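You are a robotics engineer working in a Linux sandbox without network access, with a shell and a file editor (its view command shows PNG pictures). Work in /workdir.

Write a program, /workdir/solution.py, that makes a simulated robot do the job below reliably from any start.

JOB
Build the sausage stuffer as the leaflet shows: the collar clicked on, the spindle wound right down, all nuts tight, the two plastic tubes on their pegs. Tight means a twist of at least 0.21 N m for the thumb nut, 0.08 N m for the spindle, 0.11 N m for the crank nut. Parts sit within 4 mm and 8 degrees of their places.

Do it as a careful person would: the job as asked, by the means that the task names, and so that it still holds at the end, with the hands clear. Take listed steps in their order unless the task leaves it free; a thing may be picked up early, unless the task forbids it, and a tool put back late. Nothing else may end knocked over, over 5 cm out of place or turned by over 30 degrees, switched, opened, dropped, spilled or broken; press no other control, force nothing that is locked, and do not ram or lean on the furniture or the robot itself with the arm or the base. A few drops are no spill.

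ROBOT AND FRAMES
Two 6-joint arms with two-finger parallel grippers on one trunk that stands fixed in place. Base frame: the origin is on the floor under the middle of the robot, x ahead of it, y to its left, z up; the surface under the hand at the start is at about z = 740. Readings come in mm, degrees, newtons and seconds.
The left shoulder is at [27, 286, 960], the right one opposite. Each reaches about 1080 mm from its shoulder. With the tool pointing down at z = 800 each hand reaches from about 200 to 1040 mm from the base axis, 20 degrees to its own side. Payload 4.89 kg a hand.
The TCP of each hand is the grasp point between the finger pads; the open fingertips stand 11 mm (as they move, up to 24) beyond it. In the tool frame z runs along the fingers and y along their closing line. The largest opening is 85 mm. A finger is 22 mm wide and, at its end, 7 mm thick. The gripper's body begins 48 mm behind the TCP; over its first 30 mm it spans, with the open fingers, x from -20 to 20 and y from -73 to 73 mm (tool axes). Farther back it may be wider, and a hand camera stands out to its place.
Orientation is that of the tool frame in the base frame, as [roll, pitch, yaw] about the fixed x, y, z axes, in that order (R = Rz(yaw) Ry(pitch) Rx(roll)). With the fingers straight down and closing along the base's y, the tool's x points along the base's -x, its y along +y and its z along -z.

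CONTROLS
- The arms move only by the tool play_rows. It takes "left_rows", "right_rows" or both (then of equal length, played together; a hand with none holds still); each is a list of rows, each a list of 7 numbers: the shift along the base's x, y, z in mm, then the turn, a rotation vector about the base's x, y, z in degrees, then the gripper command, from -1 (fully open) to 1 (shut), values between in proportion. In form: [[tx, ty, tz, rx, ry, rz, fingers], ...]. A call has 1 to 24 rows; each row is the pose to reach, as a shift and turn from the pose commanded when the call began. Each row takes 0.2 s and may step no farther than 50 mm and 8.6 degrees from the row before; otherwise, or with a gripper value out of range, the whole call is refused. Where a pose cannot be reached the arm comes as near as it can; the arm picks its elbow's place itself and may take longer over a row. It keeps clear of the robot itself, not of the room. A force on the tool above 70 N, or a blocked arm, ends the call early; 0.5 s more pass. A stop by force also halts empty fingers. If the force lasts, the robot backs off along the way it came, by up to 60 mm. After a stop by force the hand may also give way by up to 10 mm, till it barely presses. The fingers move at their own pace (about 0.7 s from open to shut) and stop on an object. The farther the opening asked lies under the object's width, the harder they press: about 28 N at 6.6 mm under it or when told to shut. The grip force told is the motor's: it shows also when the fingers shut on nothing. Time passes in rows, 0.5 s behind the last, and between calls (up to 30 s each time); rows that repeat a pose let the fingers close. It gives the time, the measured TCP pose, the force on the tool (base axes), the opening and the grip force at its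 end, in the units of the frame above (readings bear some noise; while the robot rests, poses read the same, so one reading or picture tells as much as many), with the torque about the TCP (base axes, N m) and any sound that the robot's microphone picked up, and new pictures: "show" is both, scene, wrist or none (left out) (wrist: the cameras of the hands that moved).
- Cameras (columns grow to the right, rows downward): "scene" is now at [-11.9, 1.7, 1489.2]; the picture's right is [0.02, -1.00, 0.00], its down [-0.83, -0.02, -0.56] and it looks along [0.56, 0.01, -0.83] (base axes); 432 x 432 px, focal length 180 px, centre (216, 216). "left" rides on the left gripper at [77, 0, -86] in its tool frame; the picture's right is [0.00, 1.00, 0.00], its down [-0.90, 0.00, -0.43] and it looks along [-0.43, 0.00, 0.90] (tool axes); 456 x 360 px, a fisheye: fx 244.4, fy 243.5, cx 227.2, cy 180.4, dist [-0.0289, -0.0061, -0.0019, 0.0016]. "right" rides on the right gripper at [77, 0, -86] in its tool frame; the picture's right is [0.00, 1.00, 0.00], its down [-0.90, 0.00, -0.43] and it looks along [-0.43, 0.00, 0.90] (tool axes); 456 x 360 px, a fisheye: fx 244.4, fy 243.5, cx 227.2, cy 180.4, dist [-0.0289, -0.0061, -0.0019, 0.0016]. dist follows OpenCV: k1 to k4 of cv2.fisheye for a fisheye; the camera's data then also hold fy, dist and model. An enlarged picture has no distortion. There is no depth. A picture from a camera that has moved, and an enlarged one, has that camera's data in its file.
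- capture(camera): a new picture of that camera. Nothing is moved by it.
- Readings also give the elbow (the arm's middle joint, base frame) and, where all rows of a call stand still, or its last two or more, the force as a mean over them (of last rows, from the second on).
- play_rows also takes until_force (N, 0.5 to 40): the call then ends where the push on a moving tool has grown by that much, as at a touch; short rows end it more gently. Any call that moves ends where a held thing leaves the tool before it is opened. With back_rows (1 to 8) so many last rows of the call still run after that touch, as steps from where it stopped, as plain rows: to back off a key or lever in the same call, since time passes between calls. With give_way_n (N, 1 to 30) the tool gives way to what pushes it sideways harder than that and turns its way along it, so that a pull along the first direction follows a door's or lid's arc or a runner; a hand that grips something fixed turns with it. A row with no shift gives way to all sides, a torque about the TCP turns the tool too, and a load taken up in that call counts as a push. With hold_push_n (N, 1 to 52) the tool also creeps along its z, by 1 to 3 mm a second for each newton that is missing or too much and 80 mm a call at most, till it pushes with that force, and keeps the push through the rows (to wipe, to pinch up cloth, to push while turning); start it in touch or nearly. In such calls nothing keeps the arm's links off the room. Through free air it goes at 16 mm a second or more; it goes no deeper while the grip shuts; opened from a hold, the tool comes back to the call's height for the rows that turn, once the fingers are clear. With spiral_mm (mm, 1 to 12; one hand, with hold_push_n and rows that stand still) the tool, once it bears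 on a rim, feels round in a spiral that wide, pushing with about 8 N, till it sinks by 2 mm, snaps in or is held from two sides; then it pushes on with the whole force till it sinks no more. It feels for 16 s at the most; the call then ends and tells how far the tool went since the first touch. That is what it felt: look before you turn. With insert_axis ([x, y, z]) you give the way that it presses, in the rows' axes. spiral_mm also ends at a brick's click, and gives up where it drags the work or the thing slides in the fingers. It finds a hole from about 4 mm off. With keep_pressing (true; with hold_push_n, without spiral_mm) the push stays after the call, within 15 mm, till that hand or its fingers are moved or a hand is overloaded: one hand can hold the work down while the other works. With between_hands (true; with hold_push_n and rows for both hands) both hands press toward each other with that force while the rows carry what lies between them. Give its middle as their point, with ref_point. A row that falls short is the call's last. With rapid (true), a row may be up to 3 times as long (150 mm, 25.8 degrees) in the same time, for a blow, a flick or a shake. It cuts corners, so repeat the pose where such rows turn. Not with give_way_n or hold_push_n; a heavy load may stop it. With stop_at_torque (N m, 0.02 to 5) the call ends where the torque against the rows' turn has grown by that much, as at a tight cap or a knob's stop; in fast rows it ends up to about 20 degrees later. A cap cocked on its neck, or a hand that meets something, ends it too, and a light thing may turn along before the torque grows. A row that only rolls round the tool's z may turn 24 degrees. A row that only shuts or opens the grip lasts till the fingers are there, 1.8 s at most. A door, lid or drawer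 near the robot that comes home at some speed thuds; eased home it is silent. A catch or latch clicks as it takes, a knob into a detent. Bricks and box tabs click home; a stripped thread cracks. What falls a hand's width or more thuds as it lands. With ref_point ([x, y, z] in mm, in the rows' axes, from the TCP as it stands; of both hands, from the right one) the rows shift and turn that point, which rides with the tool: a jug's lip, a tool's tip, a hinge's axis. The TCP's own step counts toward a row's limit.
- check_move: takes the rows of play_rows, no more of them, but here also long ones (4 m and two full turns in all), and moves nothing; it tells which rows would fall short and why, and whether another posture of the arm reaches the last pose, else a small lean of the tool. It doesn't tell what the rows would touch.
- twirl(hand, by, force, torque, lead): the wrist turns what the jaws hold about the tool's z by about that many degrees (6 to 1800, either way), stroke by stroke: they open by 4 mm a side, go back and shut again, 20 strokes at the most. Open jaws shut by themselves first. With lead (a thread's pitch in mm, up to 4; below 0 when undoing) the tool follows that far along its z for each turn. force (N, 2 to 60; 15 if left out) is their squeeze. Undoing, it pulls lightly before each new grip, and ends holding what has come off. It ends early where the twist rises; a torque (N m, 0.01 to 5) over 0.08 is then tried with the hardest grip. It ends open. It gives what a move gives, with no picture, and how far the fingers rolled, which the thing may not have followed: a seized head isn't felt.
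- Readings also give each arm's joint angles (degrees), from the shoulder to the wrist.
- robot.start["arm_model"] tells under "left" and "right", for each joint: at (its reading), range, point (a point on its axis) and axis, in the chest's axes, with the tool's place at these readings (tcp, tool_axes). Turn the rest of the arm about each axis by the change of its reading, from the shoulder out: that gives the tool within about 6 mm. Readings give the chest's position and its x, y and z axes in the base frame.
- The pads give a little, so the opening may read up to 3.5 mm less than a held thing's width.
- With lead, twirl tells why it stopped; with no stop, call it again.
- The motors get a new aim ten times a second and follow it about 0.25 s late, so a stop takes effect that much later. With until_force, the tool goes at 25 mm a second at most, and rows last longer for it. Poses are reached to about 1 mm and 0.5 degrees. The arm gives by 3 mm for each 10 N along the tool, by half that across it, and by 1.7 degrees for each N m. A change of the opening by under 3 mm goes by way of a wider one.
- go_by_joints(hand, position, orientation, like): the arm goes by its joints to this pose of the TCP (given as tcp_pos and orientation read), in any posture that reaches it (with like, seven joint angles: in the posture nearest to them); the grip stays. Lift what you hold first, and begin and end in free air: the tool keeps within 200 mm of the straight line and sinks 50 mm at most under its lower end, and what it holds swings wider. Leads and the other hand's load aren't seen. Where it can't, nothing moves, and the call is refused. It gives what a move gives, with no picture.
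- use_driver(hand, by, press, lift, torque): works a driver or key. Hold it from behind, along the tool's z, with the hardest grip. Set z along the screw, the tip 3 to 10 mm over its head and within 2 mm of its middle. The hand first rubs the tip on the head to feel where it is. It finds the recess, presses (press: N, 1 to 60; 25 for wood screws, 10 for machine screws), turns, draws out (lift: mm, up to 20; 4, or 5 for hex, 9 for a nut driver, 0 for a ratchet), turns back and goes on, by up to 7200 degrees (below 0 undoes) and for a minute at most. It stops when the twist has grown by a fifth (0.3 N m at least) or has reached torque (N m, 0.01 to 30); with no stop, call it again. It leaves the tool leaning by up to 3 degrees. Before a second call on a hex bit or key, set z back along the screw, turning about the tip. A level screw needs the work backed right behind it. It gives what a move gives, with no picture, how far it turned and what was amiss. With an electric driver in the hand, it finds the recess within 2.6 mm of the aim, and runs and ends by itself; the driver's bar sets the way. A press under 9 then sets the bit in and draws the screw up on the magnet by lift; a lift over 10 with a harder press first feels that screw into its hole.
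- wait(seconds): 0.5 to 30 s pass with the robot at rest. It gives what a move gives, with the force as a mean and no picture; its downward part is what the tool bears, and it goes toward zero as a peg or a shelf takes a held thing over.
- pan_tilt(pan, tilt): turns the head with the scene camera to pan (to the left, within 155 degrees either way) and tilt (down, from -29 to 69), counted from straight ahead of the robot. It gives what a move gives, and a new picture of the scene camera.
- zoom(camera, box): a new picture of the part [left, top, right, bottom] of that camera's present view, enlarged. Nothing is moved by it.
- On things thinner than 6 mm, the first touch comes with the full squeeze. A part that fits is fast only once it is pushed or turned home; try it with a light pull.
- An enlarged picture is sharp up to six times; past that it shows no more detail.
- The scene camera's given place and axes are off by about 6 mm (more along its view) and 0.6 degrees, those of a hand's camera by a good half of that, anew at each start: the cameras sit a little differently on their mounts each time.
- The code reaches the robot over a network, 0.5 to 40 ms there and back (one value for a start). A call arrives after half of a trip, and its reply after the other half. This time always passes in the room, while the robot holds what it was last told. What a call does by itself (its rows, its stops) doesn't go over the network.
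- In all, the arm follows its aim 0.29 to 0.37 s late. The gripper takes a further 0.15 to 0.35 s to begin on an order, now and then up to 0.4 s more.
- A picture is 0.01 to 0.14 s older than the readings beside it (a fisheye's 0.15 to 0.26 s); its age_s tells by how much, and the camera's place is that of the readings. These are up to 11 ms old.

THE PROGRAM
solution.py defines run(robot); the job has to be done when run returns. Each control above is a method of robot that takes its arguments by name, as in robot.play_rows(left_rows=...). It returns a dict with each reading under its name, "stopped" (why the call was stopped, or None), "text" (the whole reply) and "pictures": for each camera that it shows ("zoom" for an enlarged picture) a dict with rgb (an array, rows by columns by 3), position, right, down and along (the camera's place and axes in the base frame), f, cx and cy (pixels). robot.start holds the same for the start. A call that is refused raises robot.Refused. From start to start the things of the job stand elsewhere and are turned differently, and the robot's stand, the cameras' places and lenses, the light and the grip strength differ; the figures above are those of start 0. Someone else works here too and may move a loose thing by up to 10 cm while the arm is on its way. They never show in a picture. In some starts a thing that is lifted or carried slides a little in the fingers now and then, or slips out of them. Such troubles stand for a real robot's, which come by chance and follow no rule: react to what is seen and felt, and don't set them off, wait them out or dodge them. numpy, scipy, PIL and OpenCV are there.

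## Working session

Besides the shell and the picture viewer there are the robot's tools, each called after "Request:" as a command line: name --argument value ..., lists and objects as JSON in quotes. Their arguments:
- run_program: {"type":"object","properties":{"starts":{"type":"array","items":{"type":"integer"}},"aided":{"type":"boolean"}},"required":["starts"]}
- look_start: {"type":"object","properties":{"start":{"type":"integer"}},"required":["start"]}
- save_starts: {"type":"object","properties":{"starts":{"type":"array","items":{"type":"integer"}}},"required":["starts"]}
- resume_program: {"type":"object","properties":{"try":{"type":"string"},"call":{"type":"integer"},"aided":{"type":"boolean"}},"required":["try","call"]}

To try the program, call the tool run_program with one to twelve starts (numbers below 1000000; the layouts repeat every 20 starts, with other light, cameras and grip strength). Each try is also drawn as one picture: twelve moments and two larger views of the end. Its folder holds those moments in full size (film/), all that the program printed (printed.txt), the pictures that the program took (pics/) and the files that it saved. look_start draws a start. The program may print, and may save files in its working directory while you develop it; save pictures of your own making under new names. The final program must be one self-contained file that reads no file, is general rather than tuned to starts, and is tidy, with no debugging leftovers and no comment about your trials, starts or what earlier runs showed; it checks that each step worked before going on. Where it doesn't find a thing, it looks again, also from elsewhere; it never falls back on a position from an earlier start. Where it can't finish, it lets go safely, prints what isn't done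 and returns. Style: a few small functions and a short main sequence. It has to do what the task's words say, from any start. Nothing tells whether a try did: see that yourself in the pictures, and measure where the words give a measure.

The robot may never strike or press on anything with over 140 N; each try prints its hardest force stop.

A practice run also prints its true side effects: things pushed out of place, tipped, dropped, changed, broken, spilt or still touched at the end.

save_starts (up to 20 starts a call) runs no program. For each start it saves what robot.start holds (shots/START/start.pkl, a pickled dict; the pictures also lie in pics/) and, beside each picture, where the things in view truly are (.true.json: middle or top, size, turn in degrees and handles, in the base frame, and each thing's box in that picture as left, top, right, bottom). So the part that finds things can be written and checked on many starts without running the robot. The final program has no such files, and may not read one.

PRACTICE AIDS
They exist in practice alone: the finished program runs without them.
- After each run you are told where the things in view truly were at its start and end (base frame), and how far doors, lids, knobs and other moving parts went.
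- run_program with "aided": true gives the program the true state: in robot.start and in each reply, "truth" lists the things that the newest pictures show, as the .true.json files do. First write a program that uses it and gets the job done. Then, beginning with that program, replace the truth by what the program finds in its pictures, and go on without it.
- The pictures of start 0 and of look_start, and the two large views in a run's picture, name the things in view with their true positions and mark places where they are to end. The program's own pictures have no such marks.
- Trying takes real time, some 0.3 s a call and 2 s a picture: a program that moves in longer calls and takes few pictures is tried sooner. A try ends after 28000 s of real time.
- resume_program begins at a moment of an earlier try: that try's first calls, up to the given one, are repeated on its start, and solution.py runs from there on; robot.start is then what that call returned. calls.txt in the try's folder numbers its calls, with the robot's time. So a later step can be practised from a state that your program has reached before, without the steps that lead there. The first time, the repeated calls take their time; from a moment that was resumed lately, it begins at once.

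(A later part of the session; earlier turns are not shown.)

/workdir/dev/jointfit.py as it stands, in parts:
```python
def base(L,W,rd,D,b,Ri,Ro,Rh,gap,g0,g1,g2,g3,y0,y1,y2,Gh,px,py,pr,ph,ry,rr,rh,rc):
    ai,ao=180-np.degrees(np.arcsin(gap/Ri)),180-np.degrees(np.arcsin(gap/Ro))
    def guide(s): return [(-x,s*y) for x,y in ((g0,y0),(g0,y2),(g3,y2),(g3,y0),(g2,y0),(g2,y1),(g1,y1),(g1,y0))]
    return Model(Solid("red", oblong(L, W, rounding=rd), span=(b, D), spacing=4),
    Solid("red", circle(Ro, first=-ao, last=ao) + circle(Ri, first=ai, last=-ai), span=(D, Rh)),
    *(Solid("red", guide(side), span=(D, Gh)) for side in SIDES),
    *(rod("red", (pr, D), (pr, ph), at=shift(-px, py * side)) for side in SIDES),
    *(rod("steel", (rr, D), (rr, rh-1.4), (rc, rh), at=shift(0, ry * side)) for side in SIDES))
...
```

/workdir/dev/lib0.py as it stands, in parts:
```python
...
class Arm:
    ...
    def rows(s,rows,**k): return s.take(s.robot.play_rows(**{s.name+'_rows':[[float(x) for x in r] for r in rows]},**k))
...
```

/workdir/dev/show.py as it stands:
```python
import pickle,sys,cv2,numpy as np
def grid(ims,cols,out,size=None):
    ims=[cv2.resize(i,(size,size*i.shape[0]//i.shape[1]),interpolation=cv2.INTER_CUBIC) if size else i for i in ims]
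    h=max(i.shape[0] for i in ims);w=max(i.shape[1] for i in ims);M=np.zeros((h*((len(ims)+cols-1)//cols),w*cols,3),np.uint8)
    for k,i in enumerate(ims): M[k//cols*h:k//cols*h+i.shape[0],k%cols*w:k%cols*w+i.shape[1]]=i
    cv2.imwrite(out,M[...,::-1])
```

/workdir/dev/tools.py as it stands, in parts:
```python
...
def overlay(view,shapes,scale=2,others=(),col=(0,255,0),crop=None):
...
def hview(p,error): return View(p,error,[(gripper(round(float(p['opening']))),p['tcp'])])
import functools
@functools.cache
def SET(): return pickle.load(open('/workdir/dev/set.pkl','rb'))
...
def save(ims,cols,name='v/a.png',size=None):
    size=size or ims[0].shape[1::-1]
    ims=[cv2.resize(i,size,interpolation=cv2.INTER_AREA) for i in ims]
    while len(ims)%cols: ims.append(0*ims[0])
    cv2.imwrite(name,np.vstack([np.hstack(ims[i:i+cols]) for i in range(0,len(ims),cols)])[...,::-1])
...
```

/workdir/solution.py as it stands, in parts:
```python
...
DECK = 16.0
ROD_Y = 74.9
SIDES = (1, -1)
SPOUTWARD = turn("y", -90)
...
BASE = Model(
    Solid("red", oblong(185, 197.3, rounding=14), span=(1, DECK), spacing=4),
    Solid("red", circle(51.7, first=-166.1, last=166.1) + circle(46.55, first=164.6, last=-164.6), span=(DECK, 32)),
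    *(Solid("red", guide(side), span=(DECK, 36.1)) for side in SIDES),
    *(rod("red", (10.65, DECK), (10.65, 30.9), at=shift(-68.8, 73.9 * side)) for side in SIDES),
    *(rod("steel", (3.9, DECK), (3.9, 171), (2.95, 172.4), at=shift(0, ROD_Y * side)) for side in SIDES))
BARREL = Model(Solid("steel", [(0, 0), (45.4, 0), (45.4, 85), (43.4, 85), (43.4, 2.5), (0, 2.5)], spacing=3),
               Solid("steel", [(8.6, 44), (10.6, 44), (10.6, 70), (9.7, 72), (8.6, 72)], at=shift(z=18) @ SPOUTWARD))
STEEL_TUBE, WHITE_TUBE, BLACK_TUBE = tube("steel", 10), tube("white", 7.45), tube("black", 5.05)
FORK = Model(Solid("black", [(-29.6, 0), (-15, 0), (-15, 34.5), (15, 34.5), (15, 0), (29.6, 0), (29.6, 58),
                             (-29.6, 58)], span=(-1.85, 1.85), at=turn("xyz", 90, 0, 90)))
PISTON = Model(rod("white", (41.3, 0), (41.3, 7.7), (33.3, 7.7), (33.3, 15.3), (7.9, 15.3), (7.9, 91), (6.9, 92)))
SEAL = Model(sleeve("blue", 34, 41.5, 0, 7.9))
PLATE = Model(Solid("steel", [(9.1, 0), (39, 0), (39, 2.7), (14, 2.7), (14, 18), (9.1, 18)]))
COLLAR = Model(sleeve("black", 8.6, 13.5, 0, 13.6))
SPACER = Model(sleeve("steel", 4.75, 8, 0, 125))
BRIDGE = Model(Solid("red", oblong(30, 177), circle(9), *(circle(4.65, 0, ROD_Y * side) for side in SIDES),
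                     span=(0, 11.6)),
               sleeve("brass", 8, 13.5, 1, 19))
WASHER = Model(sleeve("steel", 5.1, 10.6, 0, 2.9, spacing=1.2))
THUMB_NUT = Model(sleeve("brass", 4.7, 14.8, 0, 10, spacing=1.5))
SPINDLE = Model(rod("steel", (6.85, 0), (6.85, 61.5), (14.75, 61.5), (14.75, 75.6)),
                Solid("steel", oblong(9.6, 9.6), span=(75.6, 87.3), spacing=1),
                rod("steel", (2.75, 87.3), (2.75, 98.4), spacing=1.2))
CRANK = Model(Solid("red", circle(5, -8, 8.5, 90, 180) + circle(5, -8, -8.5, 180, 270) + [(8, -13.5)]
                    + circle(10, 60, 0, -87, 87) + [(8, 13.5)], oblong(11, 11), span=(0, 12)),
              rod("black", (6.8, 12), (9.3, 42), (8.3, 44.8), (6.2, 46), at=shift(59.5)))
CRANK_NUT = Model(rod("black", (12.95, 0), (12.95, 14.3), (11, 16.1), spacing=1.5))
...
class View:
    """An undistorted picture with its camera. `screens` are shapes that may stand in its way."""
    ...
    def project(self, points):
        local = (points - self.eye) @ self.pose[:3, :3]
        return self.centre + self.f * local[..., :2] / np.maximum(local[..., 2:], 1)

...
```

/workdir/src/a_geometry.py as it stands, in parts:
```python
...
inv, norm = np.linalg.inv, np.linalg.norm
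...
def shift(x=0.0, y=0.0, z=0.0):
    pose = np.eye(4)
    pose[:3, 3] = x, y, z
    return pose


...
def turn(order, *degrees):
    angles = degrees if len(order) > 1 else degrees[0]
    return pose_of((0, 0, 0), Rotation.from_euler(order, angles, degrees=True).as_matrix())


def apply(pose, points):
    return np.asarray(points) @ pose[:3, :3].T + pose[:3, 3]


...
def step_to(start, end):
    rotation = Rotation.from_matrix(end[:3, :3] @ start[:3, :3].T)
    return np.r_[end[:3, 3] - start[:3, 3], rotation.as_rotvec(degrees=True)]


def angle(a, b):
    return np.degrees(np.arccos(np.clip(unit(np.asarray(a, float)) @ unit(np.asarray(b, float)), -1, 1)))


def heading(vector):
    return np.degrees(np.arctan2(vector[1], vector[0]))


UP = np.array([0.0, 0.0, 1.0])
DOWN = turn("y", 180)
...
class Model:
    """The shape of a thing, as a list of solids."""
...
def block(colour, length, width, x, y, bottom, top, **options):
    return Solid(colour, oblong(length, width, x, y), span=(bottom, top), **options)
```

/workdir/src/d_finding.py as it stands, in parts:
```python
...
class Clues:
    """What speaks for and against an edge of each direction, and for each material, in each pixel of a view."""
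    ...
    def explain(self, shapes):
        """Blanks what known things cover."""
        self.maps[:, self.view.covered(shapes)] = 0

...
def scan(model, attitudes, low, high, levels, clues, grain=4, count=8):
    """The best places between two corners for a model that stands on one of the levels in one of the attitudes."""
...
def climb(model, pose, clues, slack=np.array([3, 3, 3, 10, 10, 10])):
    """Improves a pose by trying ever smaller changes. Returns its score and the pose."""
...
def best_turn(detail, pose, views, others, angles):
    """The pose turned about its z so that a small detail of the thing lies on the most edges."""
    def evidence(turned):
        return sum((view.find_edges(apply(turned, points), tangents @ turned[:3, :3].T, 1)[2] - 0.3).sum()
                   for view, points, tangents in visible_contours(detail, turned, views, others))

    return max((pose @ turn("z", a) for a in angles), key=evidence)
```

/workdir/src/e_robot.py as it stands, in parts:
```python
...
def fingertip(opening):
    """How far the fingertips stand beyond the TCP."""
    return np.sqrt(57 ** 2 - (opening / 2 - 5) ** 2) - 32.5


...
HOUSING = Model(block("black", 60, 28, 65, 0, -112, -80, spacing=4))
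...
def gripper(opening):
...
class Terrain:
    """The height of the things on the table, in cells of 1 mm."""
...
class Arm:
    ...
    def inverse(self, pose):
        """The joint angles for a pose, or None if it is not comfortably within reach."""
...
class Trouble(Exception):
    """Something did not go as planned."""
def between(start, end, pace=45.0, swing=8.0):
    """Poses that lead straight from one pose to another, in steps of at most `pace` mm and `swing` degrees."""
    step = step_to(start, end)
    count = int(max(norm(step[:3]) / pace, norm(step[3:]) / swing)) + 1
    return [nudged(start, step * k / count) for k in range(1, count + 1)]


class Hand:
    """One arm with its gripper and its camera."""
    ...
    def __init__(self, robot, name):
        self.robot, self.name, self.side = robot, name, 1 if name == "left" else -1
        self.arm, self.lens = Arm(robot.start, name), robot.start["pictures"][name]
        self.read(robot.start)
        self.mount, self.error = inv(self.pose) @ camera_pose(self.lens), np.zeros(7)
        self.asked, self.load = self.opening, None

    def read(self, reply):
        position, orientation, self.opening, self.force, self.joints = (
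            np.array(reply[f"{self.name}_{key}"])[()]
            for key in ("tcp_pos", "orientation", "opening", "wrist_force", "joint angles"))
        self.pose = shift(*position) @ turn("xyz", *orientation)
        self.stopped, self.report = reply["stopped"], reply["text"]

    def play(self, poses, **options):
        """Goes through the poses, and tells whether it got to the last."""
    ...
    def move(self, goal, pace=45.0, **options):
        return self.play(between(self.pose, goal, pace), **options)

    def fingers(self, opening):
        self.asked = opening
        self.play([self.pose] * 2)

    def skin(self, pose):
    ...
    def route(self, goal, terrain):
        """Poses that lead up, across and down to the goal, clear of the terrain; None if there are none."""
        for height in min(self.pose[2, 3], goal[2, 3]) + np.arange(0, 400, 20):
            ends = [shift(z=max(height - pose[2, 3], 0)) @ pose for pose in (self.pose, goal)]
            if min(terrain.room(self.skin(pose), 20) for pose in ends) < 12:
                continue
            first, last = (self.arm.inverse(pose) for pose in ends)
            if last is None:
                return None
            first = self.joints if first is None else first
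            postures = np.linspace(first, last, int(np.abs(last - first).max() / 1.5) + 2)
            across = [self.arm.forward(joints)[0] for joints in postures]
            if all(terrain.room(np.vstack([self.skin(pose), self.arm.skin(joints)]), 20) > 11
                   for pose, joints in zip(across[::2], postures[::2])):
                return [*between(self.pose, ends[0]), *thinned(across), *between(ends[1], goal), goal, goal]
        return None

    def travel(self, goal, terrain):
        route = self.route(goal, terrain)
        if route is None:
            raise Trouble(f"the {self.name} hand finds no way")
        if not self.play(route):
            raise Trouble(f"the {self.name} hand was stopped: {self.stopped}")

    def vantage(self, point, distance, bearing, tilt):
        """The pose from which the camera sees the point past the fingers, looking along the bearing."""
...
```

```bash
cd /workdir && cat > src/f_things.py <<'EOF'


# ---------------------------------------------------------------- the parts, their grips and their places

ROUND = range(0, 360, 15)
UPRIGHT = np.eye(4)


@dataclasses.dataclass(eq=False)
class Grip:
    """The tool's pose on a part, the opening that it comes with, the part's width there and the opening that holds."""
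    pose: np.ndarray
    opening: float
    width: float
    holding: float
    merit: float = 0.0


def grips(width, point, depth, spins=ROUND, lean=0, flips=(0,), inside=False, merit=0.0):
    """Grips whose fingertips reach so deep beyond a point of the part, spun about the part's z."""
    reach = turn("y", lean), DOWN @ shift(z=depth - fingertip(width))
    options = [(width - 9, width + 9, 0)] if inside else [(width + 14, width - 9, 0), (width + 7, width - 9, -1.5)]
    return [Grip(turn("z", spin) @ shift(*point) @ reach[0] @ turn("z", flip) @ reach[1],
                 opening, width, max(holding, 0), merit + less)
            for spin in spins for flip in flips for opening, holding, less in options]


@dataclasses.dataclass(eq=False)
class Thing:
    name: str
    model: Model
    pose: np.ndarray = None


@dataclasses.dataclass(eq=False)
class Part(Thing):
    side: int = 1                   # the board on which to look first
    home: np.ndarray = None         # its holder on that board
    rests: tuple = (UPRIGHT,)       # the ways in which it may lie, the likeliest first
    turns: tuple = ROUND            # turns about its z that leave it the same
    grips: list = ()
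    seat: np.ndarray = None         # its place on the base
    around: Thing = None            # the part on whose axis it goes
    entry: float = 0.0              # how far from its place it first meets the others
    drop: float = 0.0               # how far above its place the fingers must let it go
    in_hand: np.ndarray = None
    placed: bool = False


def leaflet_parts():
    """The parts in the order of the leaflet."""
    def lying(*degrees):
        return [turn("y", degree) for degree in degrees]

    def plastic_tube(name, model, width, side):
        return Part(name, model, side=-1, rests=(UPRIGHT, *lying(-98)), grips=grips(width, (0, 0, 84.7), 26),
                    seat=shift(-68, 73 * side, DECK), entry=15.5)

    barrel = Part("barrel", BARREL, turns=(0,), grips=grips(3.5, (0, 44, 84.7), 28, flips=(0, 180)),
                  seat=shift(z=DECK), entry=16.5)
    piston = Part("piston", PISTON, home=shift(112.7, 74.4, 8), grips=grips(15.7, (0, 0, 91.6), 26),
                  seat=shift(z=18.5), around=barrel, entry=82.5)
    return [
        barrel,
        Part("steel tube", STEEL_TUBE, home=shift(-47.5, -106, 26) @ SPOUTWARD, rests=lying(-90, -95),
             grips=grips(20, (0, 0, 50), 6.5, spins=(0,), lean=90, flips=(0, 180)), turns=(0,),
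             seat=shift(-51, 0, 34) @ SPOUTWARD, entry=20.5),
        Part("fork", FORK, home=shift(21, -85.7, 8), turns=(0, 180), grips=grips(58.8, (0, 0, 57.6), 18, (0, 180)),
             seat=shift(-57.65, 0, DECK), entry=20),
        piston,
        Part("seal", SEAL, grips=grips(49.7, (0, 0, 2.3), 0, inside=True), seat=shift(z=25.9), around=barrel,
             entry=75, drop=40),
        Part("seal plate", PLATE, grips=grips(27.7, (0, 0, 17.8), 9), seat=shift(z=33.5), around=piston,
             entry=77, drop=22),
        Part("collar", COLLAR, grips=grips(26.6, (0, 0, 13.6), 8), seat=shift(z=51.3), around=piston,
             entry=59, drop=8),
        *(Part("spacer", SPACER, side=-1, home=shift(125.3, 76.7 + 27.5 * side, 8), grips=grips(15.8, (0, 0, 124.7), 28),
               seat=shift(0, ROD_Y * side, DECK), entry=155.3) for side in SIDES),
        Part("bridge", BRIDGE, side=-1, turns=(0, 180), seat=shift(z=140.7), entry=30.5,
             grips=[grip for y in (0, 20, -20, 40, -40) for grip in grips(29.8, (y, 0, 11.7), 9.5, (90, 270),
                                                                           merit=-abs(y) / 15)]),
        *(Part("washer", WASHER, side=-1, home=shift(-19.5, 76.7 + 27.5 * side, 16), grips=grips(21, (0, 0, 0), 2),
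               seat=shift(0, ROD_Y * side, 152.4), entry=19, drop=3.5) for side in SIDES),
        *(Part("thumb nut", THUMB_NUT, side=-1, grips=grips(29.4, (0, 0, 10), 7.5),
               seat=shift(0, ROD_Y * side, 155.3), entry=16) for side in SIDES),
        Part("spindle", SPINDLE, side=-1, grips=grips(29.3, (0, 0, 75), 12), seat=shift(z=110.1), entry=49.5),
        Part("crank", CRANK, side=-1, rests=(UPRIGHT, turn("x", 90), turn("x", -90)), turns=(0,),
             grips=grips(26.8, (0, 0, 11.9), 9, (0, 180)), seat=shift(z=185.1) @ turn("z", -90), entry=11.6),
        Part("crank nut", CRANK_NUT, side=-1, grips=grips(25.7, (0, 0, 16), 11), seat=shift(z=197), entry=10.7),
        plastic_tube("white tube", WHITE_TUBE, 14.8, 1),
        plastic_tube("black tube", BLACK_TUBE, 10.1, -1)]


SEARCH_ORDER = (BARREL, PISTON, SEAL, PLATE, STEEL_TUBE, FORK, COLLAR, BRIDGE, CRANK, SPACER, BLACK_TUBE, THUMB_NUT,
                CRANK_NUT, WASHER, WHITE_TUBE, SPINDLE)
EOF
cat > src/g_bench.py <<'EOF'


# ---------------------------------------------------------------- what stands where

TABLE = 740.0
FLAT = np.array([3, 3, 0, 0, 0, 10])
ON_TABLE = np.array([30, 30, 0.01, 0.01, 0.01, 30])
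CLUTTER = Model(block("white", 700, 1300, 0, 0, 135, 140, spacing=12))
BODY, SPOUT = (Model(solid) for solid in BARREL.solids)


def spun(rest, angles=ROUND):
    return [turn("z", a) @ rest for a in angles]


def best_place(model, attitudes, middle, reach, levels, clues, grain, slack):
    candidates = scan(model, attitudes, middle[:2] - reach, middle[:2] + reach, levels, clues, grain)
    return max((climb(model, pose, clues, slack) for pose in candidates), key=lambda found: found[0])


def whiteness(views):
    return np.percentile(np.vstack([view.rgb[::4, ::4].reshape(-1, 3) for view in views]), 80, axis=0)


class Bench:
    """The hands and all that is known of the table."""

    def __init__(self, robot):
        self.robot, self.parts = robot, leaflet_parts()
        self.hands = {1: Hand(robot, "left"), -1: Hand(robot, "right")}
        self.base, self.leaflet = Thing("base", BASE), Thing("leaflet", LEAFLET)
        self.boards = {1: Thing("left board", LEFT_BOARD), -1: Thing("right board", RIGHT_BOARD)}
        self.unseen = Thing("what has not been seen yet", CLUTTER, shift(600, 0, TABLE))
        self.table = TABLE

    def shapes(self, *without):
        things = [self.base, self.leaflet, *self.boards.values(), *self.parts]
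        return [(thing.model, thing.pose) for thing in things if thing.pose is not None and thing not in without]

    def terrain(self, *without):
        unseen = [] if self.unseen.pose is None else [(self.unseen.model, self.unseen.pose)]
        return Terrain(self.shapes(*without) + unseen, self.table)

    def park(self, hand):
        goal = shift(400, 520 * hand.side, self.table + 350) @ DOWN
        if norm(step_to(hand.pose, goal)) > 10:
            hand.travel(goal, self.terrain())

    def use(self, hand):
        self.park(self.hands[-hand.side])
        return hand

    def look(self, hand, point, radius, distance, bearing, tilt):
        """A view of the point from about this distance, bearing and tilt."""
        terrain, natural = self.terrain(), heading(point - hand.arm.shoulder)
        offset = (bearing - natural + 180) % 360 - 180
        for share, farther, lean in itertools.product((1, 0.75, 0.5, 0.25, 0), (0, 50, -50, 100), (0, 10, -10, 20)):
            pose = hand.vantage(point, distance + farther, natural + share * offset, tilt + lean)
            if terrain.room(hand.skin(pose), 20) > 12 and hand.arm.inverse(pose) is not None:
                if route := hand.route(pose, terrain):
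                    hand.follow(route)
                    return hand.view(point, radius)
        raise Trouble(f"the {hand.name} hand finds no place to look from")

    def clues(self, hand, views, *without):
        grounds = [(thing.model, thing.pose) for thing in (self.base, *self.boards.values()) if thing.pose is not None]
        shapes = self.shapes(self.base, *self.boards.values(), *without) + [(Model(*BASE.solids[1:]), self.base.pose)]
        return [Clues(view, hand.white, grounds, shapes) for view in views]

    def overlook(self):
        """Finds the base and the leaflet with the head camera."""
        def zoom(point, half):
            middle = View(self.robot.capture(camera="scene")["pictures"]["scene"]).project(point)
            return View(self.robot.zoom(camera="scene", box=[*(middle - half), *(middle + half)])["pictures"]["zoom"])

        middle = np.array([600, -50, self.table])
        wide = zoom(middle, 125)
        clues = [Clues(wide, whiteness([wide]))]
        _, pose = best_place(BASE, spun(UPRIGHT, range(0, 360, 10)), middle, (280, 400), [self.table], clues, 8, FLAT)
        close = [Clues(zoom(apply(pose, BASE.middle), 50), whiteness([wide]))]
        score, self.base.pose = max((climb(BASE, pose @ turn("z", a), close, FLAT) for a in (0, 90, 180, 270)),
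                                    key=lambda found: found[0])
        clues[0].explain(self.shapes())
        _, self.leaflet.pose = best_place(LEAFLET, spun(UPRIGHT, range(-12, 13, 3)), self.base.pose[:3, 3] + (300, 0, 0),
                                          (150, 250), [self.table], clues, 6, FLAT)

    def calibrate(self, hand):
        """Measures the hand camera's error, the base and the leaflet in views from all round."""
        middle, rough = self.base.pose[:3, 3] + 40 * UP, self.base.pose
        views = [self.look(hand, middle, 135, distance, bearing * hand.side, tilt) for distance, bearing, tilt
                 in ((400, 50, 25), (300, 0, 40), (380, -30, 10), (330, -70, 38), (400, -130, 20))]
        hand.white = whiteness(views)
        clues = [Clues(view, hand.white) for view in views[::2]]
        _, pose = best_place(BASE, [shift(*-rough[:3, 3]) @ rough @ turn("z", a) for a in (0, 180)], middle, 30,
                             [self.table], clues, 3, FLAT)
        self.base.pose, hand.error = calibrate(BASE, pose, views)
        self.table = self.base.pose[2, 3]
        self.leaflet.pose, _ = fit(LEAFLET, shift(*(self.base.pose - rough)[:3, 3]) @ self.leaflet.pose, views,
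                                   self.shapes(self.leaflet), ON_TABLE, (15, 8, 5, 3))

    def survey(self, hand):
        """Finds the board on this hand's side and the parts on and round it."""
        board, middle = self.boards[hand.side], self.base.pose[:3, 3] + (-10, 285 * hand.side, 10)
        views = [self.look(hand, middle, 310, 520, bearing * hand.side, 28) for bearing in (-45, 30, 105)]
        _, pose = best_place(board.model, spun(UPRIGHT, range(-12, 13, 3)), middle, 120, [self.table],
                             [Clues(view, hand.white, (), self.shapes()) for view in views], 5, FLAT)
        board.pose, _ = fit(board.model, pose, views, self.shapes(), ON_TABLE, (5, 3, 1.5, 0.8))
        clues = self.clues(hand, views)
        for part in sorted(self.parts, key=lambda part: SEARCH_ORDER.index(part.model)):
            if part.side == hand.side:
                self.find(part, views, clues, board.pose[:3, 3] + (40, 0, 0), (280, 330))
                for clue in clues:
                    clue.explain([(part.model, part.pose)])

    def find(self, part, views, clues, middle, reach):
        """Looks for a part in its holder, and else anywhere within reach of the middle, however it may lie."""
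        model, score, part.pose = BODY if part.model is BARREL else part.model, -np.inf, None
        if part.home is not None:
            score, pose = climb(model, self.boards[part.side].pose @ part.home, clues, np.array([1, 1, 1, 2, 2, 2]))
        for rest in part.rests if score < 0.15 else ():
            if score < 1.9:
                same = rest is UPRIGHT and (model is BODY or part.turns is ROUND)
                span = 180 if rest is UPRIGHT and 180 in part.turns else 360
                attitudes = spun(rest, [0] if same else np.arange(0, span, min(15, 550 / model.radius)))
                found = best_place(model, attitudes, middle, reach, self.table + np.array([0, 8, 16]), clues,
                                   3 if same else 5, np.array([3, 3, 3, 10, 10, 10]))
                score, pose = found if found[0] > score else (score, pose)
        pose, _ = fit(model, pose, views, self.shapes(), reaches=(2, 1.2, 0.8))
        if model is BODY:
            pose = best_turn(SPOUT, pose, views, [*self.shapes(), (BODY, pose)], range(0, 360, 4))
        part.pose = squared(part, pose)
        return score


def squared(part, pose):
    """The pose of a round part, turned about its axis so that its x points as far up as it can."""
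    if len(part.model.solids) > 1 or part.model.solids[0].span:
        return pose
    return pose @ turn("z", heading(pose[2, :2] + 0.02 * pose[0, :2]))
EOF
cat > src/h_work.py <<'EOF'


# ---------------------------------------------------------------- taking and putting

MARGINS = (1, 2, 3, 5, 8, 12)
TOUCH = 4.0
HELD = np.array([2, 0.5, 0.8, 0.7, 3, 2])


def clearance(terrain, pose, opening):
    """How far the gripper keeps from everything beside it, at this pose and on the straight way to it."""
    skin = np.vstack([gripper(round(opening)).skin[::2], HOUSING.skin])
    points = apply(pose, skin) - np.outer(np.clip(-skin[:, 2] / 10, 0, 8), UP)
    if pose[2, 2] > -0.99:
        points = np.vstack([points - back * pose[:3, 2] for back in (0, 8, 20, 40)])
    return max(itertools.takewhile(lambda margin: terrain.room(points, margin) > 0.4, MARGINS), default=0)


def ease(hand, pose, way):
    """How well the arm likes a pose, and to back away from it by the way: 0 at best."""
    postures = [hand.arm.inverse(end) for end in (pose, shift(*way) @ pose)]
    if any(joints is None for joints in postures):
        return -np.inf
    return -(postures[0][6] / 90) ** 2


def seat_of(bench, part):
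    """Where the part is to end, on the axis of the part that it goes around."""
    seat = bench.base.pose @ part.seat
    if part.around:
        seat[:2, 3] = apply(part.around.pose, (0, 0, part.around.model.skin[:, 2].max()))[:2]
    return seat


def best_seat(hand, part, seat, in_hand, opening, terrain):
    """Of the turns of a seat that leave the part the same: the merit and the pose of the one that suits the hand."""
    def rated(twin):
        pose = twin @ shift(z=part.drop) @ inv(in_hand)
        room = clearance(terrain, pose, opening)
        return (3 * np.log(room) + ease(hand, pose, (part.entry + 20) * twin[:3, 2]) if room else -np.inf), twin

    return max((rated(seat @ turn("z", a)) for a in part.turns[::1 + len(part.turns) // 20]), key=lambda r: r[0])


def choose_grip(bench, hand, part):
    terrain, seat = bench.terrain(part), seat_of(bench, part)
    rated = []
    for grip in part.grips:
        if room := clearance(terrain, part.pose @ grip.pose, max(grip.opening, grip.width)):
            rated.append((3 * np.log(room) + grip.merit + ease(hand, part.pose @ grip.pose, 60 * UP), grip))
    best, chosen, seats = -np.inf, None, {}
    for merit, grip in sorted(rated, key=lambda r: -r[0]):
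        if merit + 3 * np.log(MARGINS[-1]) > best:
            key = np.round(grip.pose[2], 1).tobytes() if part.turns is ROUND else grip.pose.tobytes()
            if key not in seats:
                seats[key] = best_seat(hand, part, seat, inv(grip.pose), grip.width + 6, terrain)[0]
            if merit + seats[key] > best:
                best, chosen = merit + seats[key], grip
    if chosen is None:
        raise Trouble(f"there is no room to grip the {part.name}")
    return chosen


def measure(bench, part, views):
    pose, support = fit(part.model, part.pose, views, bench.shapes(part))
    if support < 0.25:
        raise Trouble(f"the {part.name} is not where it was")
    part.pose = squared(part, pose)


def take(bench, part):
    hand = bench.use(bench.hands[part.side])
    grip = choose_grip(bench, hand, part)
    middle, radius = apply(part.pose, part.model.middle), part.model.radius + 15
    facing, natural = heading(-(part.pose @ grip.pose)[:3, 0]), heading(middle - hand.arm.shoulder)
    aside = facing + (80 if np.sin(np.radians(natural - facing)) > 0 else -80)
    hand.asked = grip.opening
    views = [bench.look(hand, middle, radius, 200 + part.model.radius, aside, 32)]
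    terrain = bench.terrain()
    for back in range(35, 200, 10):
        above = part.pose @ grip.pose @ shift(z=-back)
        if terrain.room(hand.skin(above), 5) > 8:
            break
    hand.travel(above, terrain)
    views.append(hand.view(middle, radius))
    before = part.pose @ grip.pose
    measure(bench, part, views)
    goal = part.pose @ grip.pose
    if part.turns is ROUND or part.model is STEEL_TUBE:
        goal = min((part.pose @ turn("z", a) @ grip.pose for a in range(0, 360, 3)),
                   key=lambda pose: norm(step_to(pose, before)[3:]))
    hand.move(goal @ shift(z=-back))
    hand.settle(goal @ shift(z=-back))
    if not hand.slide(goal[:3, 2] * ((goal - hand.pose)[:3, 3] @ goal[:3, 2]), 5, until_force=TOUCH):
        raise Trouble(f"the fingers met something on the way to the {part.name}")
    hand.fingers(grip.holding)
    if not -5 < hand.opening - grip.width < 4:
        raise Trouble(f"the fingers missed the {part.name}")
    offset = step_to(hand.pose, goal)[:3] @ hand.pose[:3, :3]
    part.in_hand = shift(offset[0], 0, offset[2]) @ inv(goal) @ part.pose
    hand.load, hand.grip, part.pose = part, grip, None
    hand.slide(40 * UP, 10)


def check_load(bench, hand):
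    """Measures how the part sits in the fingers."""
    part = hand.load
    pose = hand.pose @ part.in_hand
    view = hand.view(apply(pose, part.model.middle), part.model.radius + 8)
    pose, support = fit(part.model, pose, [view], slack=HELD, axes=hand.pose[:3, :3], reaches=(2, 1, 0.6, 0.3))
    part.in_hand = inv(hand.pose) @ pose


def hover(bench, hand, seat):
    """Brings the part to just short of where it enters its place. Returns the seat, turned as it suits the hand."""
    part, terrain = hand.load, bench.terrain()
    _, seat = best_seat(hand, part, seat, part.in_hand, hand.opening + 6, terrain)
    hand.travel(seat @ shift(z=part.entry + 18) @ inv(part.in_hand), terrain)
    check_load(bench, hand)
    hand.settle(seat @ shift(z=part.entry + 5) @ inv(part.in_hand), part.in_hand[:3, 3], seat[:3, 2])
    return seat


def height(hand, seat):
    """How far the part in the hand is from its seat, along the way in."""
    return (inv(seat) @ hand.pose @ hand.load.in_hand)[2, 3]


def lower(hand, seat, goal):
    """Feeds the part in until it is so far from its seat, feeling for the way if it bears on a rim."""
    part, inward = hand.load, -seat[:3, 2]
    past = max(part.entry - 4, goal)
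    if not hand.slide(inward * (height(hand, seat) - past), 1.5, until_force=TOUCH) and height(hand, seat) > goal + 3:
        hand.play([hand.pose] * 2, hold_push_n=9, spiral_mm=4, insert_axis=inward.tolist())
    if height(hand, seat) > goal + 8:
        hand.slide(inward * (height(hand, seat) - goal - 5), 5, until_force=TOUCH + 2)
    hand.slide(inward * (height(hand, seat) - goal + (0 if part.drop else 2.5)), 1.5, until_force=TOUCH)


def let_go(hand, seat):
    part, grip = hand.load, hand.grip
    part.pose, hand.load = hand.pose @ part.in_hand, None
    part.pose = shift(*(-seat[:3, 2] * (inv(seat) @ part.pose)[2, 3])) @ part.pose
    hand.fingers(grip.width + np.clip(grip.opening - grip.width, -7, 7))
    hand.slide(-hand.pose[:3, 2] * (35 + part.drop), 12)


def inspect(bench, hand, part, seat):
    """Looks whether the part sits in its place."""
    middle = apply(seat, part.model.middle)
    natural = heading(middle - hand.arm.shoulder)
    views = [bench.look(hand, middle, part.model.radius + 25, 240, natural + aside, 12 if part.around else 35)
             for aside in (-45, 45)]
    part.pose, support = fit(part.model, part.pose, views, bench.shapes(part))
    part.placed = True


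def install(bench, part):
    take(bench, part)
    hand = bench.hands[part.side]
    seat = hover(bench, hand, seat_of(bench, part))
    lower(hand, seat, part.drop)
    let_go(hand, seat)
    inspect(bench, hand, part, seat)


def prepare(bench):
    for hand in bench.hands.values():
        bench.park(hand)
    bench.overlook()
    for hand in bench.hands.values():
        bench.calibrate(bench.use(hand))
        bench.survey(hand)
    bench.unseen.pose = None


def run(robot):
    bench = Bench(robot)
    prepare(bench)
    for part in bench.parts:
        install(bench, part)
EOF
python3 - <<'EOF'
s=open('/workdir/src/a_geometry.py').read()
s=s.replace("import functools\n","import dataclasses\nimport functools\n")
open('/workdir/src/a_geometry.py','w').write(s)
s=open('/workdir/src/e_robot.py').read()
s=s.replace('''        self.asked, self.load = self.opening, None
''','''        self.asked, self.load, self.grip, self.white = self.opening, None, None, None
''')
s=s.replace('''    def fingers(self, opening):
        self.asked = opening
        self.play([self.pose] * 2)
''','''    def slide(self, way, pace, **options):
        return self.move(shift(*way) @ self.pose, pace, **options)

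    def settle(self, goal, point=np.zeros(3), axis=None):
        """Corrects the pose until a point of the tool lies on the line through its goal along the axis."""
        axis = goal[:3, 2] if axis is None else axis
        for attempt in range(6):
            miss = apply(goal, point) - apply(self.pose, point)
            askew = norm(step_to(self.pose, goal)[3:]) > 0.45 + 0.1 * attempt
            if not askew and norm(np.cross(miss, axis)) < 0.4 + 0.05 * attempt and abs(miss @ axis) < 2:
                return
            self.follow(between(self.pose, goal if askew else shift(*miss) @ self.pose, 8))

    def follow(self, poses):
        if not self.play(poses):
            raise Trouble(f"the {self.name} hand was stopped: {self.stopped}")

    def fingers(self, opening):
        self.asked = opening
        self.play([self.pose] * 2)
''')
s=s.replace('''        if not self.play(route):
            raise Trouble(f"the {self.name} hand was stopped: {self.stopped}")

    def vantage''','''        self.follow(route)

    def vantage''')
s=s.replace('''        for height in min(self.pose[2, 3]''','''        for height in min(self.pose[2, 3]''')
open('/workdir/src/e_robot.py','w').write(s)
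EOF
cat > dev/log.py <<'EOF'
import pickle,time,sys,re,os
np.set_printoptions(precision=1,suppress=True,linewidth=200)
LOG=[]; FITS=[]; STATE={'t':0,'n':0,'bench':None,'f':None}
def log(*a):
    if STATE['f'] is None: STATE['f']=open('log.txt','w')
    print(f"{STATE['n']:4d} {STATE['t']:6.1f}",*a,file=STATE['f'],flush=True)
KNOWN=re.compile(r'^(t|left_\w+|right_\w+|left_joint angles|right_joint angles|chest \w+|head pan, tilt|stopped|truth)\b.*$',re.M)
class Spy:
    def __init__(s,r): s.r=r; s.start=r.start; s.Refused=r.Refused
    def __getattr__(s,name):
        def call(**kw):
            rep=getattr(s.r,name)(**kw); STATE['n']+=1; STATE['t']=rep.get('t',STATE['t'])
            if name not in('zoom','capture'):
                h=kw.get('hand') or ('left' if 'left_rows' in kw else 'right'); rows=kw.get(h+'_rows')
                opt={k:(np.round(v,2).tolist() if not isinstance(v,str) else v) for k,v in kw.items() if not k.endswith('_rows') and k!='hand'}
                extra=' '.join(l for l in KNOWN.sub('',rep['text']).split('\n') if l.strip() and 'joints allow' not in l)
                log('   ',name if name!='play_rows' else f'{len(rows)}r {np.array(rows[-1][:6])}',h[0],opt or '','->',np.array(rep[h+'_tcp_pos']),'F',np.array(rep[h+'_wrist_force']),'w',rep[h+'_opening'],rep[h+'_grip_force'],('STOP '+str(rep['stopped'])) if rep['stopped'] else '',extra[:400])
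            return rep
        return call
def model_name(m):
    return next((k for k,v in globals().items() if v is m),'?')
def jpg(a): return cv2.imencode('.jpg',a[...,::-1],[1,93])[1].tobytes()
_fit=fit
def fit(model,pose,views,others=(),*a,**k):
    p,s=_fit(model,pose,views,others,*a,**k); caller=sys._getframe(1).f_code.co_name
    d=step_to(pose,p)
    if 'axes' in k: d=np.r_[d[:3]@k['axes'],d[3:]@k['axes']]
    log(f'fit#{len(FITS)}',caller,model_name(model),'sup %.2f'%s,'moved',d,'at',p[:3,3],'tilt %.1f'%angle(p[:3,2],UP))
    FITS.append(dict(model=model_name(model),start=pose,pose=p,support=s,caller=caller,others=[(model_name(m),q) for m,q in others],args=a,kw=k,views=[id(v) for v in views]))
    for v in views:
        if id(v) not in VIEWS: VIEWS[id(v)]=v
    return p,s
VIEWS={}
def dump():
    vs={i:dict(picture={**v.picture,'rgb':jpg(v.rgb)},pose=v.pose,f=v.f,screens=[(min(range(0,87),key=lambda w:gripper(w) is not m),q) for m,q in v.screens[:1]]) for i,v in VIEWS.items()}
    pickle.dump((FITS,vs),open('fits.pkl','wb'))
_View_init=View.__init__
def snapshot(b):
    return dict(table=b.table,poses=[t.pose for t in (b.base,b.leaflet,b.boards[1],b.boards[-1])],parts=[(p.pose,p.placed) for p in b.parts],hands={s:(h.error,h.white) for s,h in b.hands.items()})
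def restore(b,s):
    b.table=s['table']; b.unseen.pose=None
    for t,p in zip((b.base,b.leaflet,b.boards[1],b.boards[-1]),s['poses']): t.pose=p
    for t,(p,d) in zip(b.parts,s['parts']): t.pose,t.placed=p,d
    for k,(e,w) in s['hands'].items(): b.hands[k].error,b.hands[k].white=e,w
def traced(f):
    def g(*a,**k):
        names=[x.name for x in a if isinstance(x,Thing)]; c=time.process_time()
        log('>',f.__name__,*names)
        try: return f(*a,**k)
        except Trouble as e:
            if not getattr(e,'told',0): log('TROUBLE',f.__name__,e); e.told=1
            raise
    return g
for _n in TRACE if 'TRACE' in globals() else ('take','hover','lower','let_go','inspect','prepare','click','screw','stand_up','seek'):
    if _n in globals(): globals()[_n]=traced(globals()[_n])
_install=install; SNAPS={}
class Enough(BaseException): pass
def install(bench,part):
    k=bench.parts.index(part)
    if k<OPT.get('first',0) or k in OPT.get('skip',()): return
    if k not in SNAPS: SNAPS[k]=dict(n=STATE['n']+OPT.get('call',0),state=snapshot(bench),start={k:v for k,v in STATE['start'].items() if k!='truth'})
    if k>OPT.get('last',99): raise Enough
    t,c=STATE['t'],time.process_time(); log('=====',k,part.name)
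    r=_install(bench,part)
    if part.pose is not None:
        e=inv(bench.base.pose@part.seat)@part.pose
        log('done',part.name,e[:3,3],'tilt %.1f'%angle(e[:3,2],UP),'%.0fs cpu %.0f'%(STATE['t']-t,time.process_time()-c))
    return r
_prepare=prepare
def prepare(bench):
    STATE['bench']=bench
    if 'state' in OPT: restore(bench,OPT['state'])
    else: _prepare(bench)
    log('prepared cpu %.0f'%time.process_time())
_run=run
def run(robot):
    import traceback
    spy=Spy(robot); spy.start=dict(robot.start)
    if 'state' in OPT:
        spy.start.update(arm_model=OPT['arm_model'],pictures={})
        for n in ('left','right'):
            T=shift(*spy.start[n+'_tcp_pos'])@turn('xyz',*spy.start[n+'_orientation'])@OPT['mount'][n]
            spy.start['pictures'][n]={**OPT['lens'][n],'rgb':np.zeros((360,456,3),np.uint8),'position':T[:3,3],'right':T[:3,0],'down':T[:3,1],'along':T[:3,2]}
    STATE['start']={**spy.start,'pictures':{n:{k:v for k,v in p.items() if k!='rgb'} for n,p in spy.start['pictures'].items()}}
    try: _run(spy)
    except Enough: pass
    except Exception as e:
        tb=traceback.extract_tb(e.__traceback__)
        print('CRASH',repr(e)[:300],[(f.name,f.lineno) for f in tb][-6:]); log('CRASH',traceback.format_exc())
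    dump(); pickle.dump(SNAPS,open('snaps.pkl','wb'))
    print('t %.0f cpu %.0f'%(STATE['t'],time.process_time()))
EOF
cat > dev.py <<'EOF'
#!/usr/bin/env python3
"""dev.py [first=K] [last=K] [skip=(..)] [resume=RUN] [extra=file]: instrumented solution.py"""
import sys,glob,pickle,base64,zlib
import numpy as np
from scipy.spatial.transform import Rotation
opt=dict(a.split('=') for a in sys.argv[1:]); resume=opt.pop('resume',None); extra=opt.pop('extra',None)
opt={k:eval(v) for k,v in opt.items()}
if resume:
    s=pickle.load(open(f'/workdir/runs/{resume}/snaps.pkl','rb'))[opt['first']]; st=s['start']; mount={}
    for n in ('left','right'):
        T=np.eye(4); T[:3,3]=st[n+'_tcp_pos']; T[:3,:3]=Rotation.from_euler('xyz',st[n+'_orientation'],degrees=True).as_matrix()
        p=st['pictures'][n]; C=np.eye(4); C[:3,3]=p['position']; C[:3,:3]=Rotation.from_matrix(np.column_stack([p['right'],p['down'],p['along']])).as_matrix()
        mount[n]=np.linalg.inv(T)@C
    opt.update(state=s['state'],arm_model=st['arm_model'],mount=mount,lens=st['pictures'],call=s['n']); print('resume at call',s['n'])
text=''.join(open(f).read() for f in sorted(glob.glob('/workdir/src/*.py')))
if extra: text+='\n\n'+open(extra).read()
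text+=f'\n\nimport pickle,base64,zlib\nOPT=pickle.loads(zlib.decompress(base64.b64decode({base64.b64encode(zlib.compress(pickle.dumps(opt)))!r})))\n'+open('/workdir/dev/log.py').read()
open('/workdir/solution.py','w').write(text); compile(text,'solution.py','exec'); print(len(text.splitlines()),'lines')
EOF
cat >> dev/tools.py <<'EOF'
@functools.cache
def fits(run):
    F,vs=pickle.load(open(glob.glob(f'/workdir/runs/{run}*/fits.pkl')[0],'rb'))
    def mk(d):
        v=View({**d['picture'],'rgb':cv2.imdecode(np.frombuffer(d['picture']['rgb'],np.uint8),1)[...,::-1].copy()},screens=[(gripper(w),q) for w,q in d['screens']]); v.pose=d['pose']; v.eye=v.pose[:3,3]; v.f=d['f']; return v
    mk=functools.cache(lambda i,mk=mk:mk(vs[i]))
    for f in F: f['get']=lambda f=f:[mk(i) for i in f['views']]; f['m']=globals().get(f['model']); f['o']=[(globals()[n],q) for n,q in f['others'] if n!='?']
    return F
def showfits(run,ids,cols=6,size=300,key='pose',name='v/a.png'):
    ims=[]
    for k in ids:
        f=fits(run)[k]
        for v in f['get']():
            im=cv2.resize(overlay(v,[(f['m'],f[key])],others=f['o'],scale=2),(size,size),interpolation=cv2.INTER_AREA); cv2.putText(im,f"{k} {f['caller']} {f['support']:.2f}",(3,14),0,.5,(255,255,0),1,cv2.LINE_AA); ims.append(im)
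    save(ims,cols,name)
EOF
python3 dev.py last=1
```

```text
1307 lines
```

Request:
run_program --starts '[2]'

```text
start 2: the program ran to its end; ended at 195 s after 92 calls; force stops 0; side effects: none; picture: runs/016_start2/film.png
truly, at the start (base frame, mm): stuffer base middle [501.0, -27.0, 825.0], turned -89.0 degrees; stuffer barrel middle [584.0, 170.0, 790.0], turned -90.0 degrees; steel tube middle [394.0, 140.0, 766.0], turned -90.0 degrees; locking fork middle [505.0, 160.0, 777.0], turned -90.0 degrees; piston middle [597.0, 320.0, 794.0], turned -90.0 degrees; piston seal middle [323.0, 316.0, 755.0], turned 103.0 degrees; seal plate middle [493.0, 320.0, 765.0], turned -90.0 degrees; stuffer bridge middle [535.0, -270.0, 765.0], turned -90.0 degrees; spacer middle [610.0, -200.0, 810.0], turned -90.0 degrees; washer middle [465.0, -200.0, 757.0], turned -90.0 degrees; white tube middle [582.0, -392.0, 790.0], turned 9.0 degrees; spacer middle [610.0, -255.0, 810.0], turned -90.0 degrees; washer middle [465.0, -255.0, 757.0], turned -90.0 degrees; black tube middle [644.0, -420.0, 790.0], turned -46.0 degrees; crank middle [547.0, -468.0, 765.0], turned -9.0 degrees; stem collar middle [483.0, 247.0, 755.0], turned -49.0 degrees
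truly, at the end (base frame, mm): stuffer base middle [501.0, -27.0, 825.0], turned -89.0 degrees; stuffer barrel middle [489.0, -27.0, 798.0], turned -90.0 degrees; steel tube middle [408.0, -28.0, 773.0], turned -89.0 degrees; locking fork middle [505.0, 160.0, 777.0], turned -90.0 degrees; piston middle [597.0, 320.0, 794.0], turned -90.0 degrees; piston seal middle [323.0, 316.0, 755.0], turned 103.0 degrees; seal plate middle [493.0, 320.0, 765.0], turned -90.0 degrees; stuffer bridge middle [535.0, -270.0, 765.0], turned -90.0 degrees; spacer middle [610.0, -200.0, 810.0], turned -90.0 degrees; washer middle [465.0, -200.0, 757.0], turned -90.0 degrees; white tube middle [582.0, -392.0, 790.0], turned 9.0 degrees; spacer middle [610.0, -255.0, 810.0], turned -90.0 degrees; washer middle [465.0, -255.0, 757.0], turned -90.0 degrees; black tube middle [644.0, -420.0, 790.0], turned -46.0 degrees; crank middle [547.0, -468.0, 765.0], turned -9.0 degrees; stem collar middle [483.0, 247.0, 755.0], turned -49.0 degrees
t 194 cpu 39
```

```bash
cd /workdir; sed -n '/prepared/,$p' runs/016_start2/log.txt | cut -c1-260
```

```text
  39   84.2 prepared cpu 35
  39   84.2 ===== 0 barrel
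  39   84.2 > take barrel
  40  110.8     19r [-129.4 -347.8  -61.8   16.7   12.5  104.1] r  -> [ 398.3 -518.4 1089.3] F [-0.3 -0.1 -0.6] w 85.1 0.1  
  41  116.2     16r [ 152.3 -376.3 -120.6    7.2  -21.2   37.6] l  -> [551.9 143.8 966.9] F [ 0.5 -0.1 -0.5] w 18.2 0.0  
  43  120.4     17r [  17.9   -7.9 -105.5    1.5   26.4  -78.5] l  -> [569.7 136.1 863.5] F [-0.5 -0.3  0.2] w 18.2 0.0  
  44  120.4 fit#23 measure BARREL sup 0.56 moved [ 0.7 -1.4  1.7 -1.7 -1.3 -2.6] at [597.2 171.1 747.5] tilt 0.2
  45  121.5     1r [-3.4  3.1 -0.1 -1.6 -1.3 -2.5] l  -> [566.4 139.8 862.5] F [ 0.2 -0.5  0.5] w 18.2 0.0  
  46  122.4     1r [-0.1 -0.6  0.9  0.   0.   0. ] l  -> [567.4 138.9 863.5] F [ 0.8  0.2 -0.2] w 18.2 0.0  
  47  123.3     1r [-1.1  0.3 -0.1  0.   0.   0. ] l  -> [565.4 139.2 863.1] F [ 1.   0.1 -0.2] w 18.2 0.0  
  48  124.2     1r [ 0.9 -0.   0.3  0.   0.   0. ] l  -> [566.4 139.2 863.4] F [-0.6 -0.1 -0.1] w 18.2 0.1  
  49  126.3     7r [  0.1   0.1 -35.    0.    0.    0. ] l {'until_force': 4.0} -> [567.5 140.2 829.1] F [-0.4 -0.4 -0.4] w 18.2 0.1  
  50  128.0     2r [0. 0. 0. 0. 0. 0.] l  -> [567.4 140.1 829. ] F [-0.1 -1.4 -0.5] w 3.9 29.4  
  51  129.6     5r [ 0.  0. 40.  0.  0.  0.] l  -> [567.  139.1 867.9] F [ 0.7  0.5 -3.9] w 3.9 28.9  
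  51  129.6 > hover
  52  133.9     17r [ -96.7 -196.5    3.3   -0.3   -0.2    0.6] l  -> [470.2 -58.8 872.3] F [-0.6  0.2 -2.9] w 3.9 28.8  
  53  133.9 fit#24 check_load BARREL sup 0.63 moved [ 0.2 -1.2 -0.1  0.4 -0.5 -0.6] at [499.8 -27.6 790.8] tilt 0.7
  54  135.1     2r [  0.8   1.5 -14.5   0.7   0.2  -0.6] l  -> [470.4 -56.2 857.4] F [-0.4 -1.1 -3.7] w 3.9 28.4  
  55  136.0     1r [ 0.5 -1.6  0.2  0.   0.   0. ] l  -> [471.  -57.8 858.1] F [ 0.4 -1.4 -3.8] w 3.9 28.6  
  55  136.0 > lower
  56  138.1     7r [-0.   0.  -9.5  0.   0.   0. ] l {'until_force': 4.0} -> [471.2 -57.  847.8] F [ 1.2 -0.2 -2.8] w 3.9 28.9  
  57  139.2     2r [-0.   0.  -6.7  0.   0.   0. ] l {'until_force': 6.0} -> [471.1 -57.  841.9] F [-0.2  0.7 -2.5] w 3.9 28.8  
  58  140.9     6r [-0.   0.  -8.3  0.   0.   0. ] l {'until_force': 4.0} -> [471.3 -58.2 837.1] F [-0.2  0.  -2.1] w 3.9 28.9 STOP stopped in row 6 (left hand): the force on the tool changed by as much as was asked; the commanded pose now lies on the row's li
  58  140.9 > let_go
  59  142.4     2r [0. 0. 0. 0. 0. 0.] l  -> [471.3 -58.2 837.1] F [ 0.2 -0.3 -0.2] w 10.6 0.0  
  60  143.7     3r [-0.1 -0.5 35.   0.   0.   0. ] l  -> [471.1 -58.6 872. ] F [ 1.1  0.  -0.6] w 10.6 0.1  
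  60  143.7 > inspect barrel
  61  147.1     13r [ 16.4  65.5  76.8 -24.5  -9.3 -46.2] l  -> [487.5   7.  950.2] F [ 0.3  0.  -0.9] w 10.6 0.1  
  63  151.4     18r [-32.7 -32.9  -1.4  -0.1  -0.2  90. ] l  -> [455. -26. 948.] F [-0.5 -0.2 -0.1] w 10.6 0.1  
  64  151.4 fit#25 inspect BARREL sup 0.57 moved [-0.  -0.7  0.1 -0.4  0.2 -0.5] at [501.1 -26.8 755.1] tilt 0.2
  64  151.4 done barrel [ 0.5 -1.2  0.1] tilt 0.2 67s cpu 2
  64  151.4 ===== 1 steel tube
  64  151.4 > take steel tube
  65  156.1     16r [-65.8 194.6 -23.9   2.2   2.7 -79. ] l  -> [388.7 168.1 924.2] F [-1.1 -0.5  0.7] w 34.0 0.1  
  67  160.2     16r [  -1.8  -26.6 -104.9   15.6   18.2   78.6] l  -> [387.4 142.9 818.6] F [-0.6 -0.6  0. ] w 34.0 0.0  
  68  160.2 fit#26 measure STEEL_TUBE sup 0.55 moved [-0.2 -0.4 -2.6  1.1  0.6  0.5] at [436.7 140.8 763.9] tilt 89.4
  69  161.2     1r [-0.2 -2.3 -1.4  0.2  0.6  0.7] l  -> [386.7 140.5 817.7] F [ 0.9  0.1 -0.4] w 34.0 0.1  
  70  162.1     1r [ 0.5  0.1 -0.5  0.   0.   0. ] l  -> [388.1 140.2 817.8] F [0.  0.9 0.3] w 34.0 0.1  
  71  163.0     1r [-0.9  0.4 -0.6  0.   0.   0. ] l  -> [386.9 140.1 816.6] F [-0.2  0.4 -0.6] w 34.0 0.0  
  72  163.9     1r [0.3 0.5 0.6 0.  0.  0. ] l  -> [386.8 141.3 817.4] F [0.7 0.  0. ] w 34.0 0.1  
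  73  164.8     1r [ 0.4 -0.7 -0.2  0.   0.   0. ] l  -> [386.9 141.3 817.4] F [-1.2  0.5  0.1] w 34.0 0.1  
  74  165.7     1r [ 0.3 -0.7 -0.2  0.   0.   0. ] l  -> [388.  141.  817.6] F [ 0.  -0.7 -0.6] w 34.0 0.0  
  75  166.6     1r [-0.8 -0.4 -0.4  0.   0.   0. ] l  -> [386.9 140.3 816.7] F [-0.6  0.3  0.1] w 34.0 0.0  
  76  168.7     7r [ -0.4   0.  -34.5   0.    0.    0. ] l {'until_force': 4.0} -> [386.4 138.9 782. ] F [ 0.6 -0.1  0.1] w 34.0 0.0  
  77  170.2     2r [0. 0. 0. 0. 0. 0.] l  -> [386.4 139.  782. ] F [0.5 0.4 1.1] w 20.6 25.0  
  78  171.9     5r [ 0.  0. 40.  0.  0.  0.] l  -> [386.7 139.8 821.7] F [-0.1  0.5  0.2] w 20.6 25.1  
  78  171.9 > hover
  79  174.7     10r [ -26.  -168.2  -31.1   -0.3   -0.5    1.2] l  -> [360.8 -27.7 791.3] F [-0.2 -0.4 -0.3] w 20.6 25.1  
  80  174.7 fit#27 check_load STEEL_TUBE sup 0.65 moved [ 0.1  0.3 -0.3 -0.  -0.3 -0.1] at [411.1 -26.4 773.8] tilt 90.0
  81  175.8     2r [13.  -0.7 -0.7  0.   0.   0. ] l  -> [373.6 -29.  790. ] F [-0.6  0.7  2.1] w 20.6 24.9  
  82  176.7     1r [0.2 0.5 0.5 0.  0.  0. ] l  -> [373.6 -29.  790.1] F [-0.4  0.1  0.5] w 20.6 24.9  
  83  177.6     1r [0.2 0.5 0.4 0.  0.  0. ] l  -> [373.6 -28.1 790.7] F [ 0.2  0.  -0.8] w 20.6 25.0  
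  83  177.6 > lower
  84  179.7     7r [ 9.2  0.2 -0.   0.   0.   0. ] l {'until_force': 4.0} -> [382.6 -28.1 791.2] F [-0.5 -0.2  1.4] w 20.6 25.0  
  85  181.0     3r [11.7  0.2 -0.   0.   0.   0. ] l {'until_force': 6.0} -> [395.1 -28.5 791.4] F [0.  0.4 0.5] w 20.6 24.7  
  86  182.7     5r [ 6.7  0.1 -0.   0.   0.   0. ] l {'until_force': 4.0} -> [400.8 -27.5 791.3] F [-0.2 -0.8  0.5] w 20.6 24.8  
  86  182.7 > let_go
  87  184.0     2r [0. 0. 0. 0. 0. 0.] l  -> [400.8 -27.4 791.3] F [ 0.3  0.4 -0.1] w 27.0 0.0  
  88  185.3     3r [ 0.2  0.2 35.   0.   0.   0. ] l  -> [401.3 -27.4 826.7] F [-0.4 -0.4  0.6] w 27.0 0.0  
  88  185.3 > inspect steel tube
  89  190.1     20r [  9.4  32.5  97.8 -21.  -19.4 -96.6] l  -> [411.3   5.3 923.7] F [-0.4  0.7  0.6] w 27.0 0.1  
  91  194.5     18r [-36.6 -29.4   0.8  -0.    0.2  90.1] l  -> [374.4 -24.3 924.3] F [-1.1  0.1  1. ] w 27.0 0.0  
  92  194.5 fit#28 inspect STEEL_TUBE sup 0.50 moved [ 1.2  0.6  0.4  0.  -2.8  0.1] at [450.8 -25.7 774.1] tilt 92.8
  92  194.5 done steel tube [ 1.   0.9 -1.2] tilt 2.8 43s cpu 1
```

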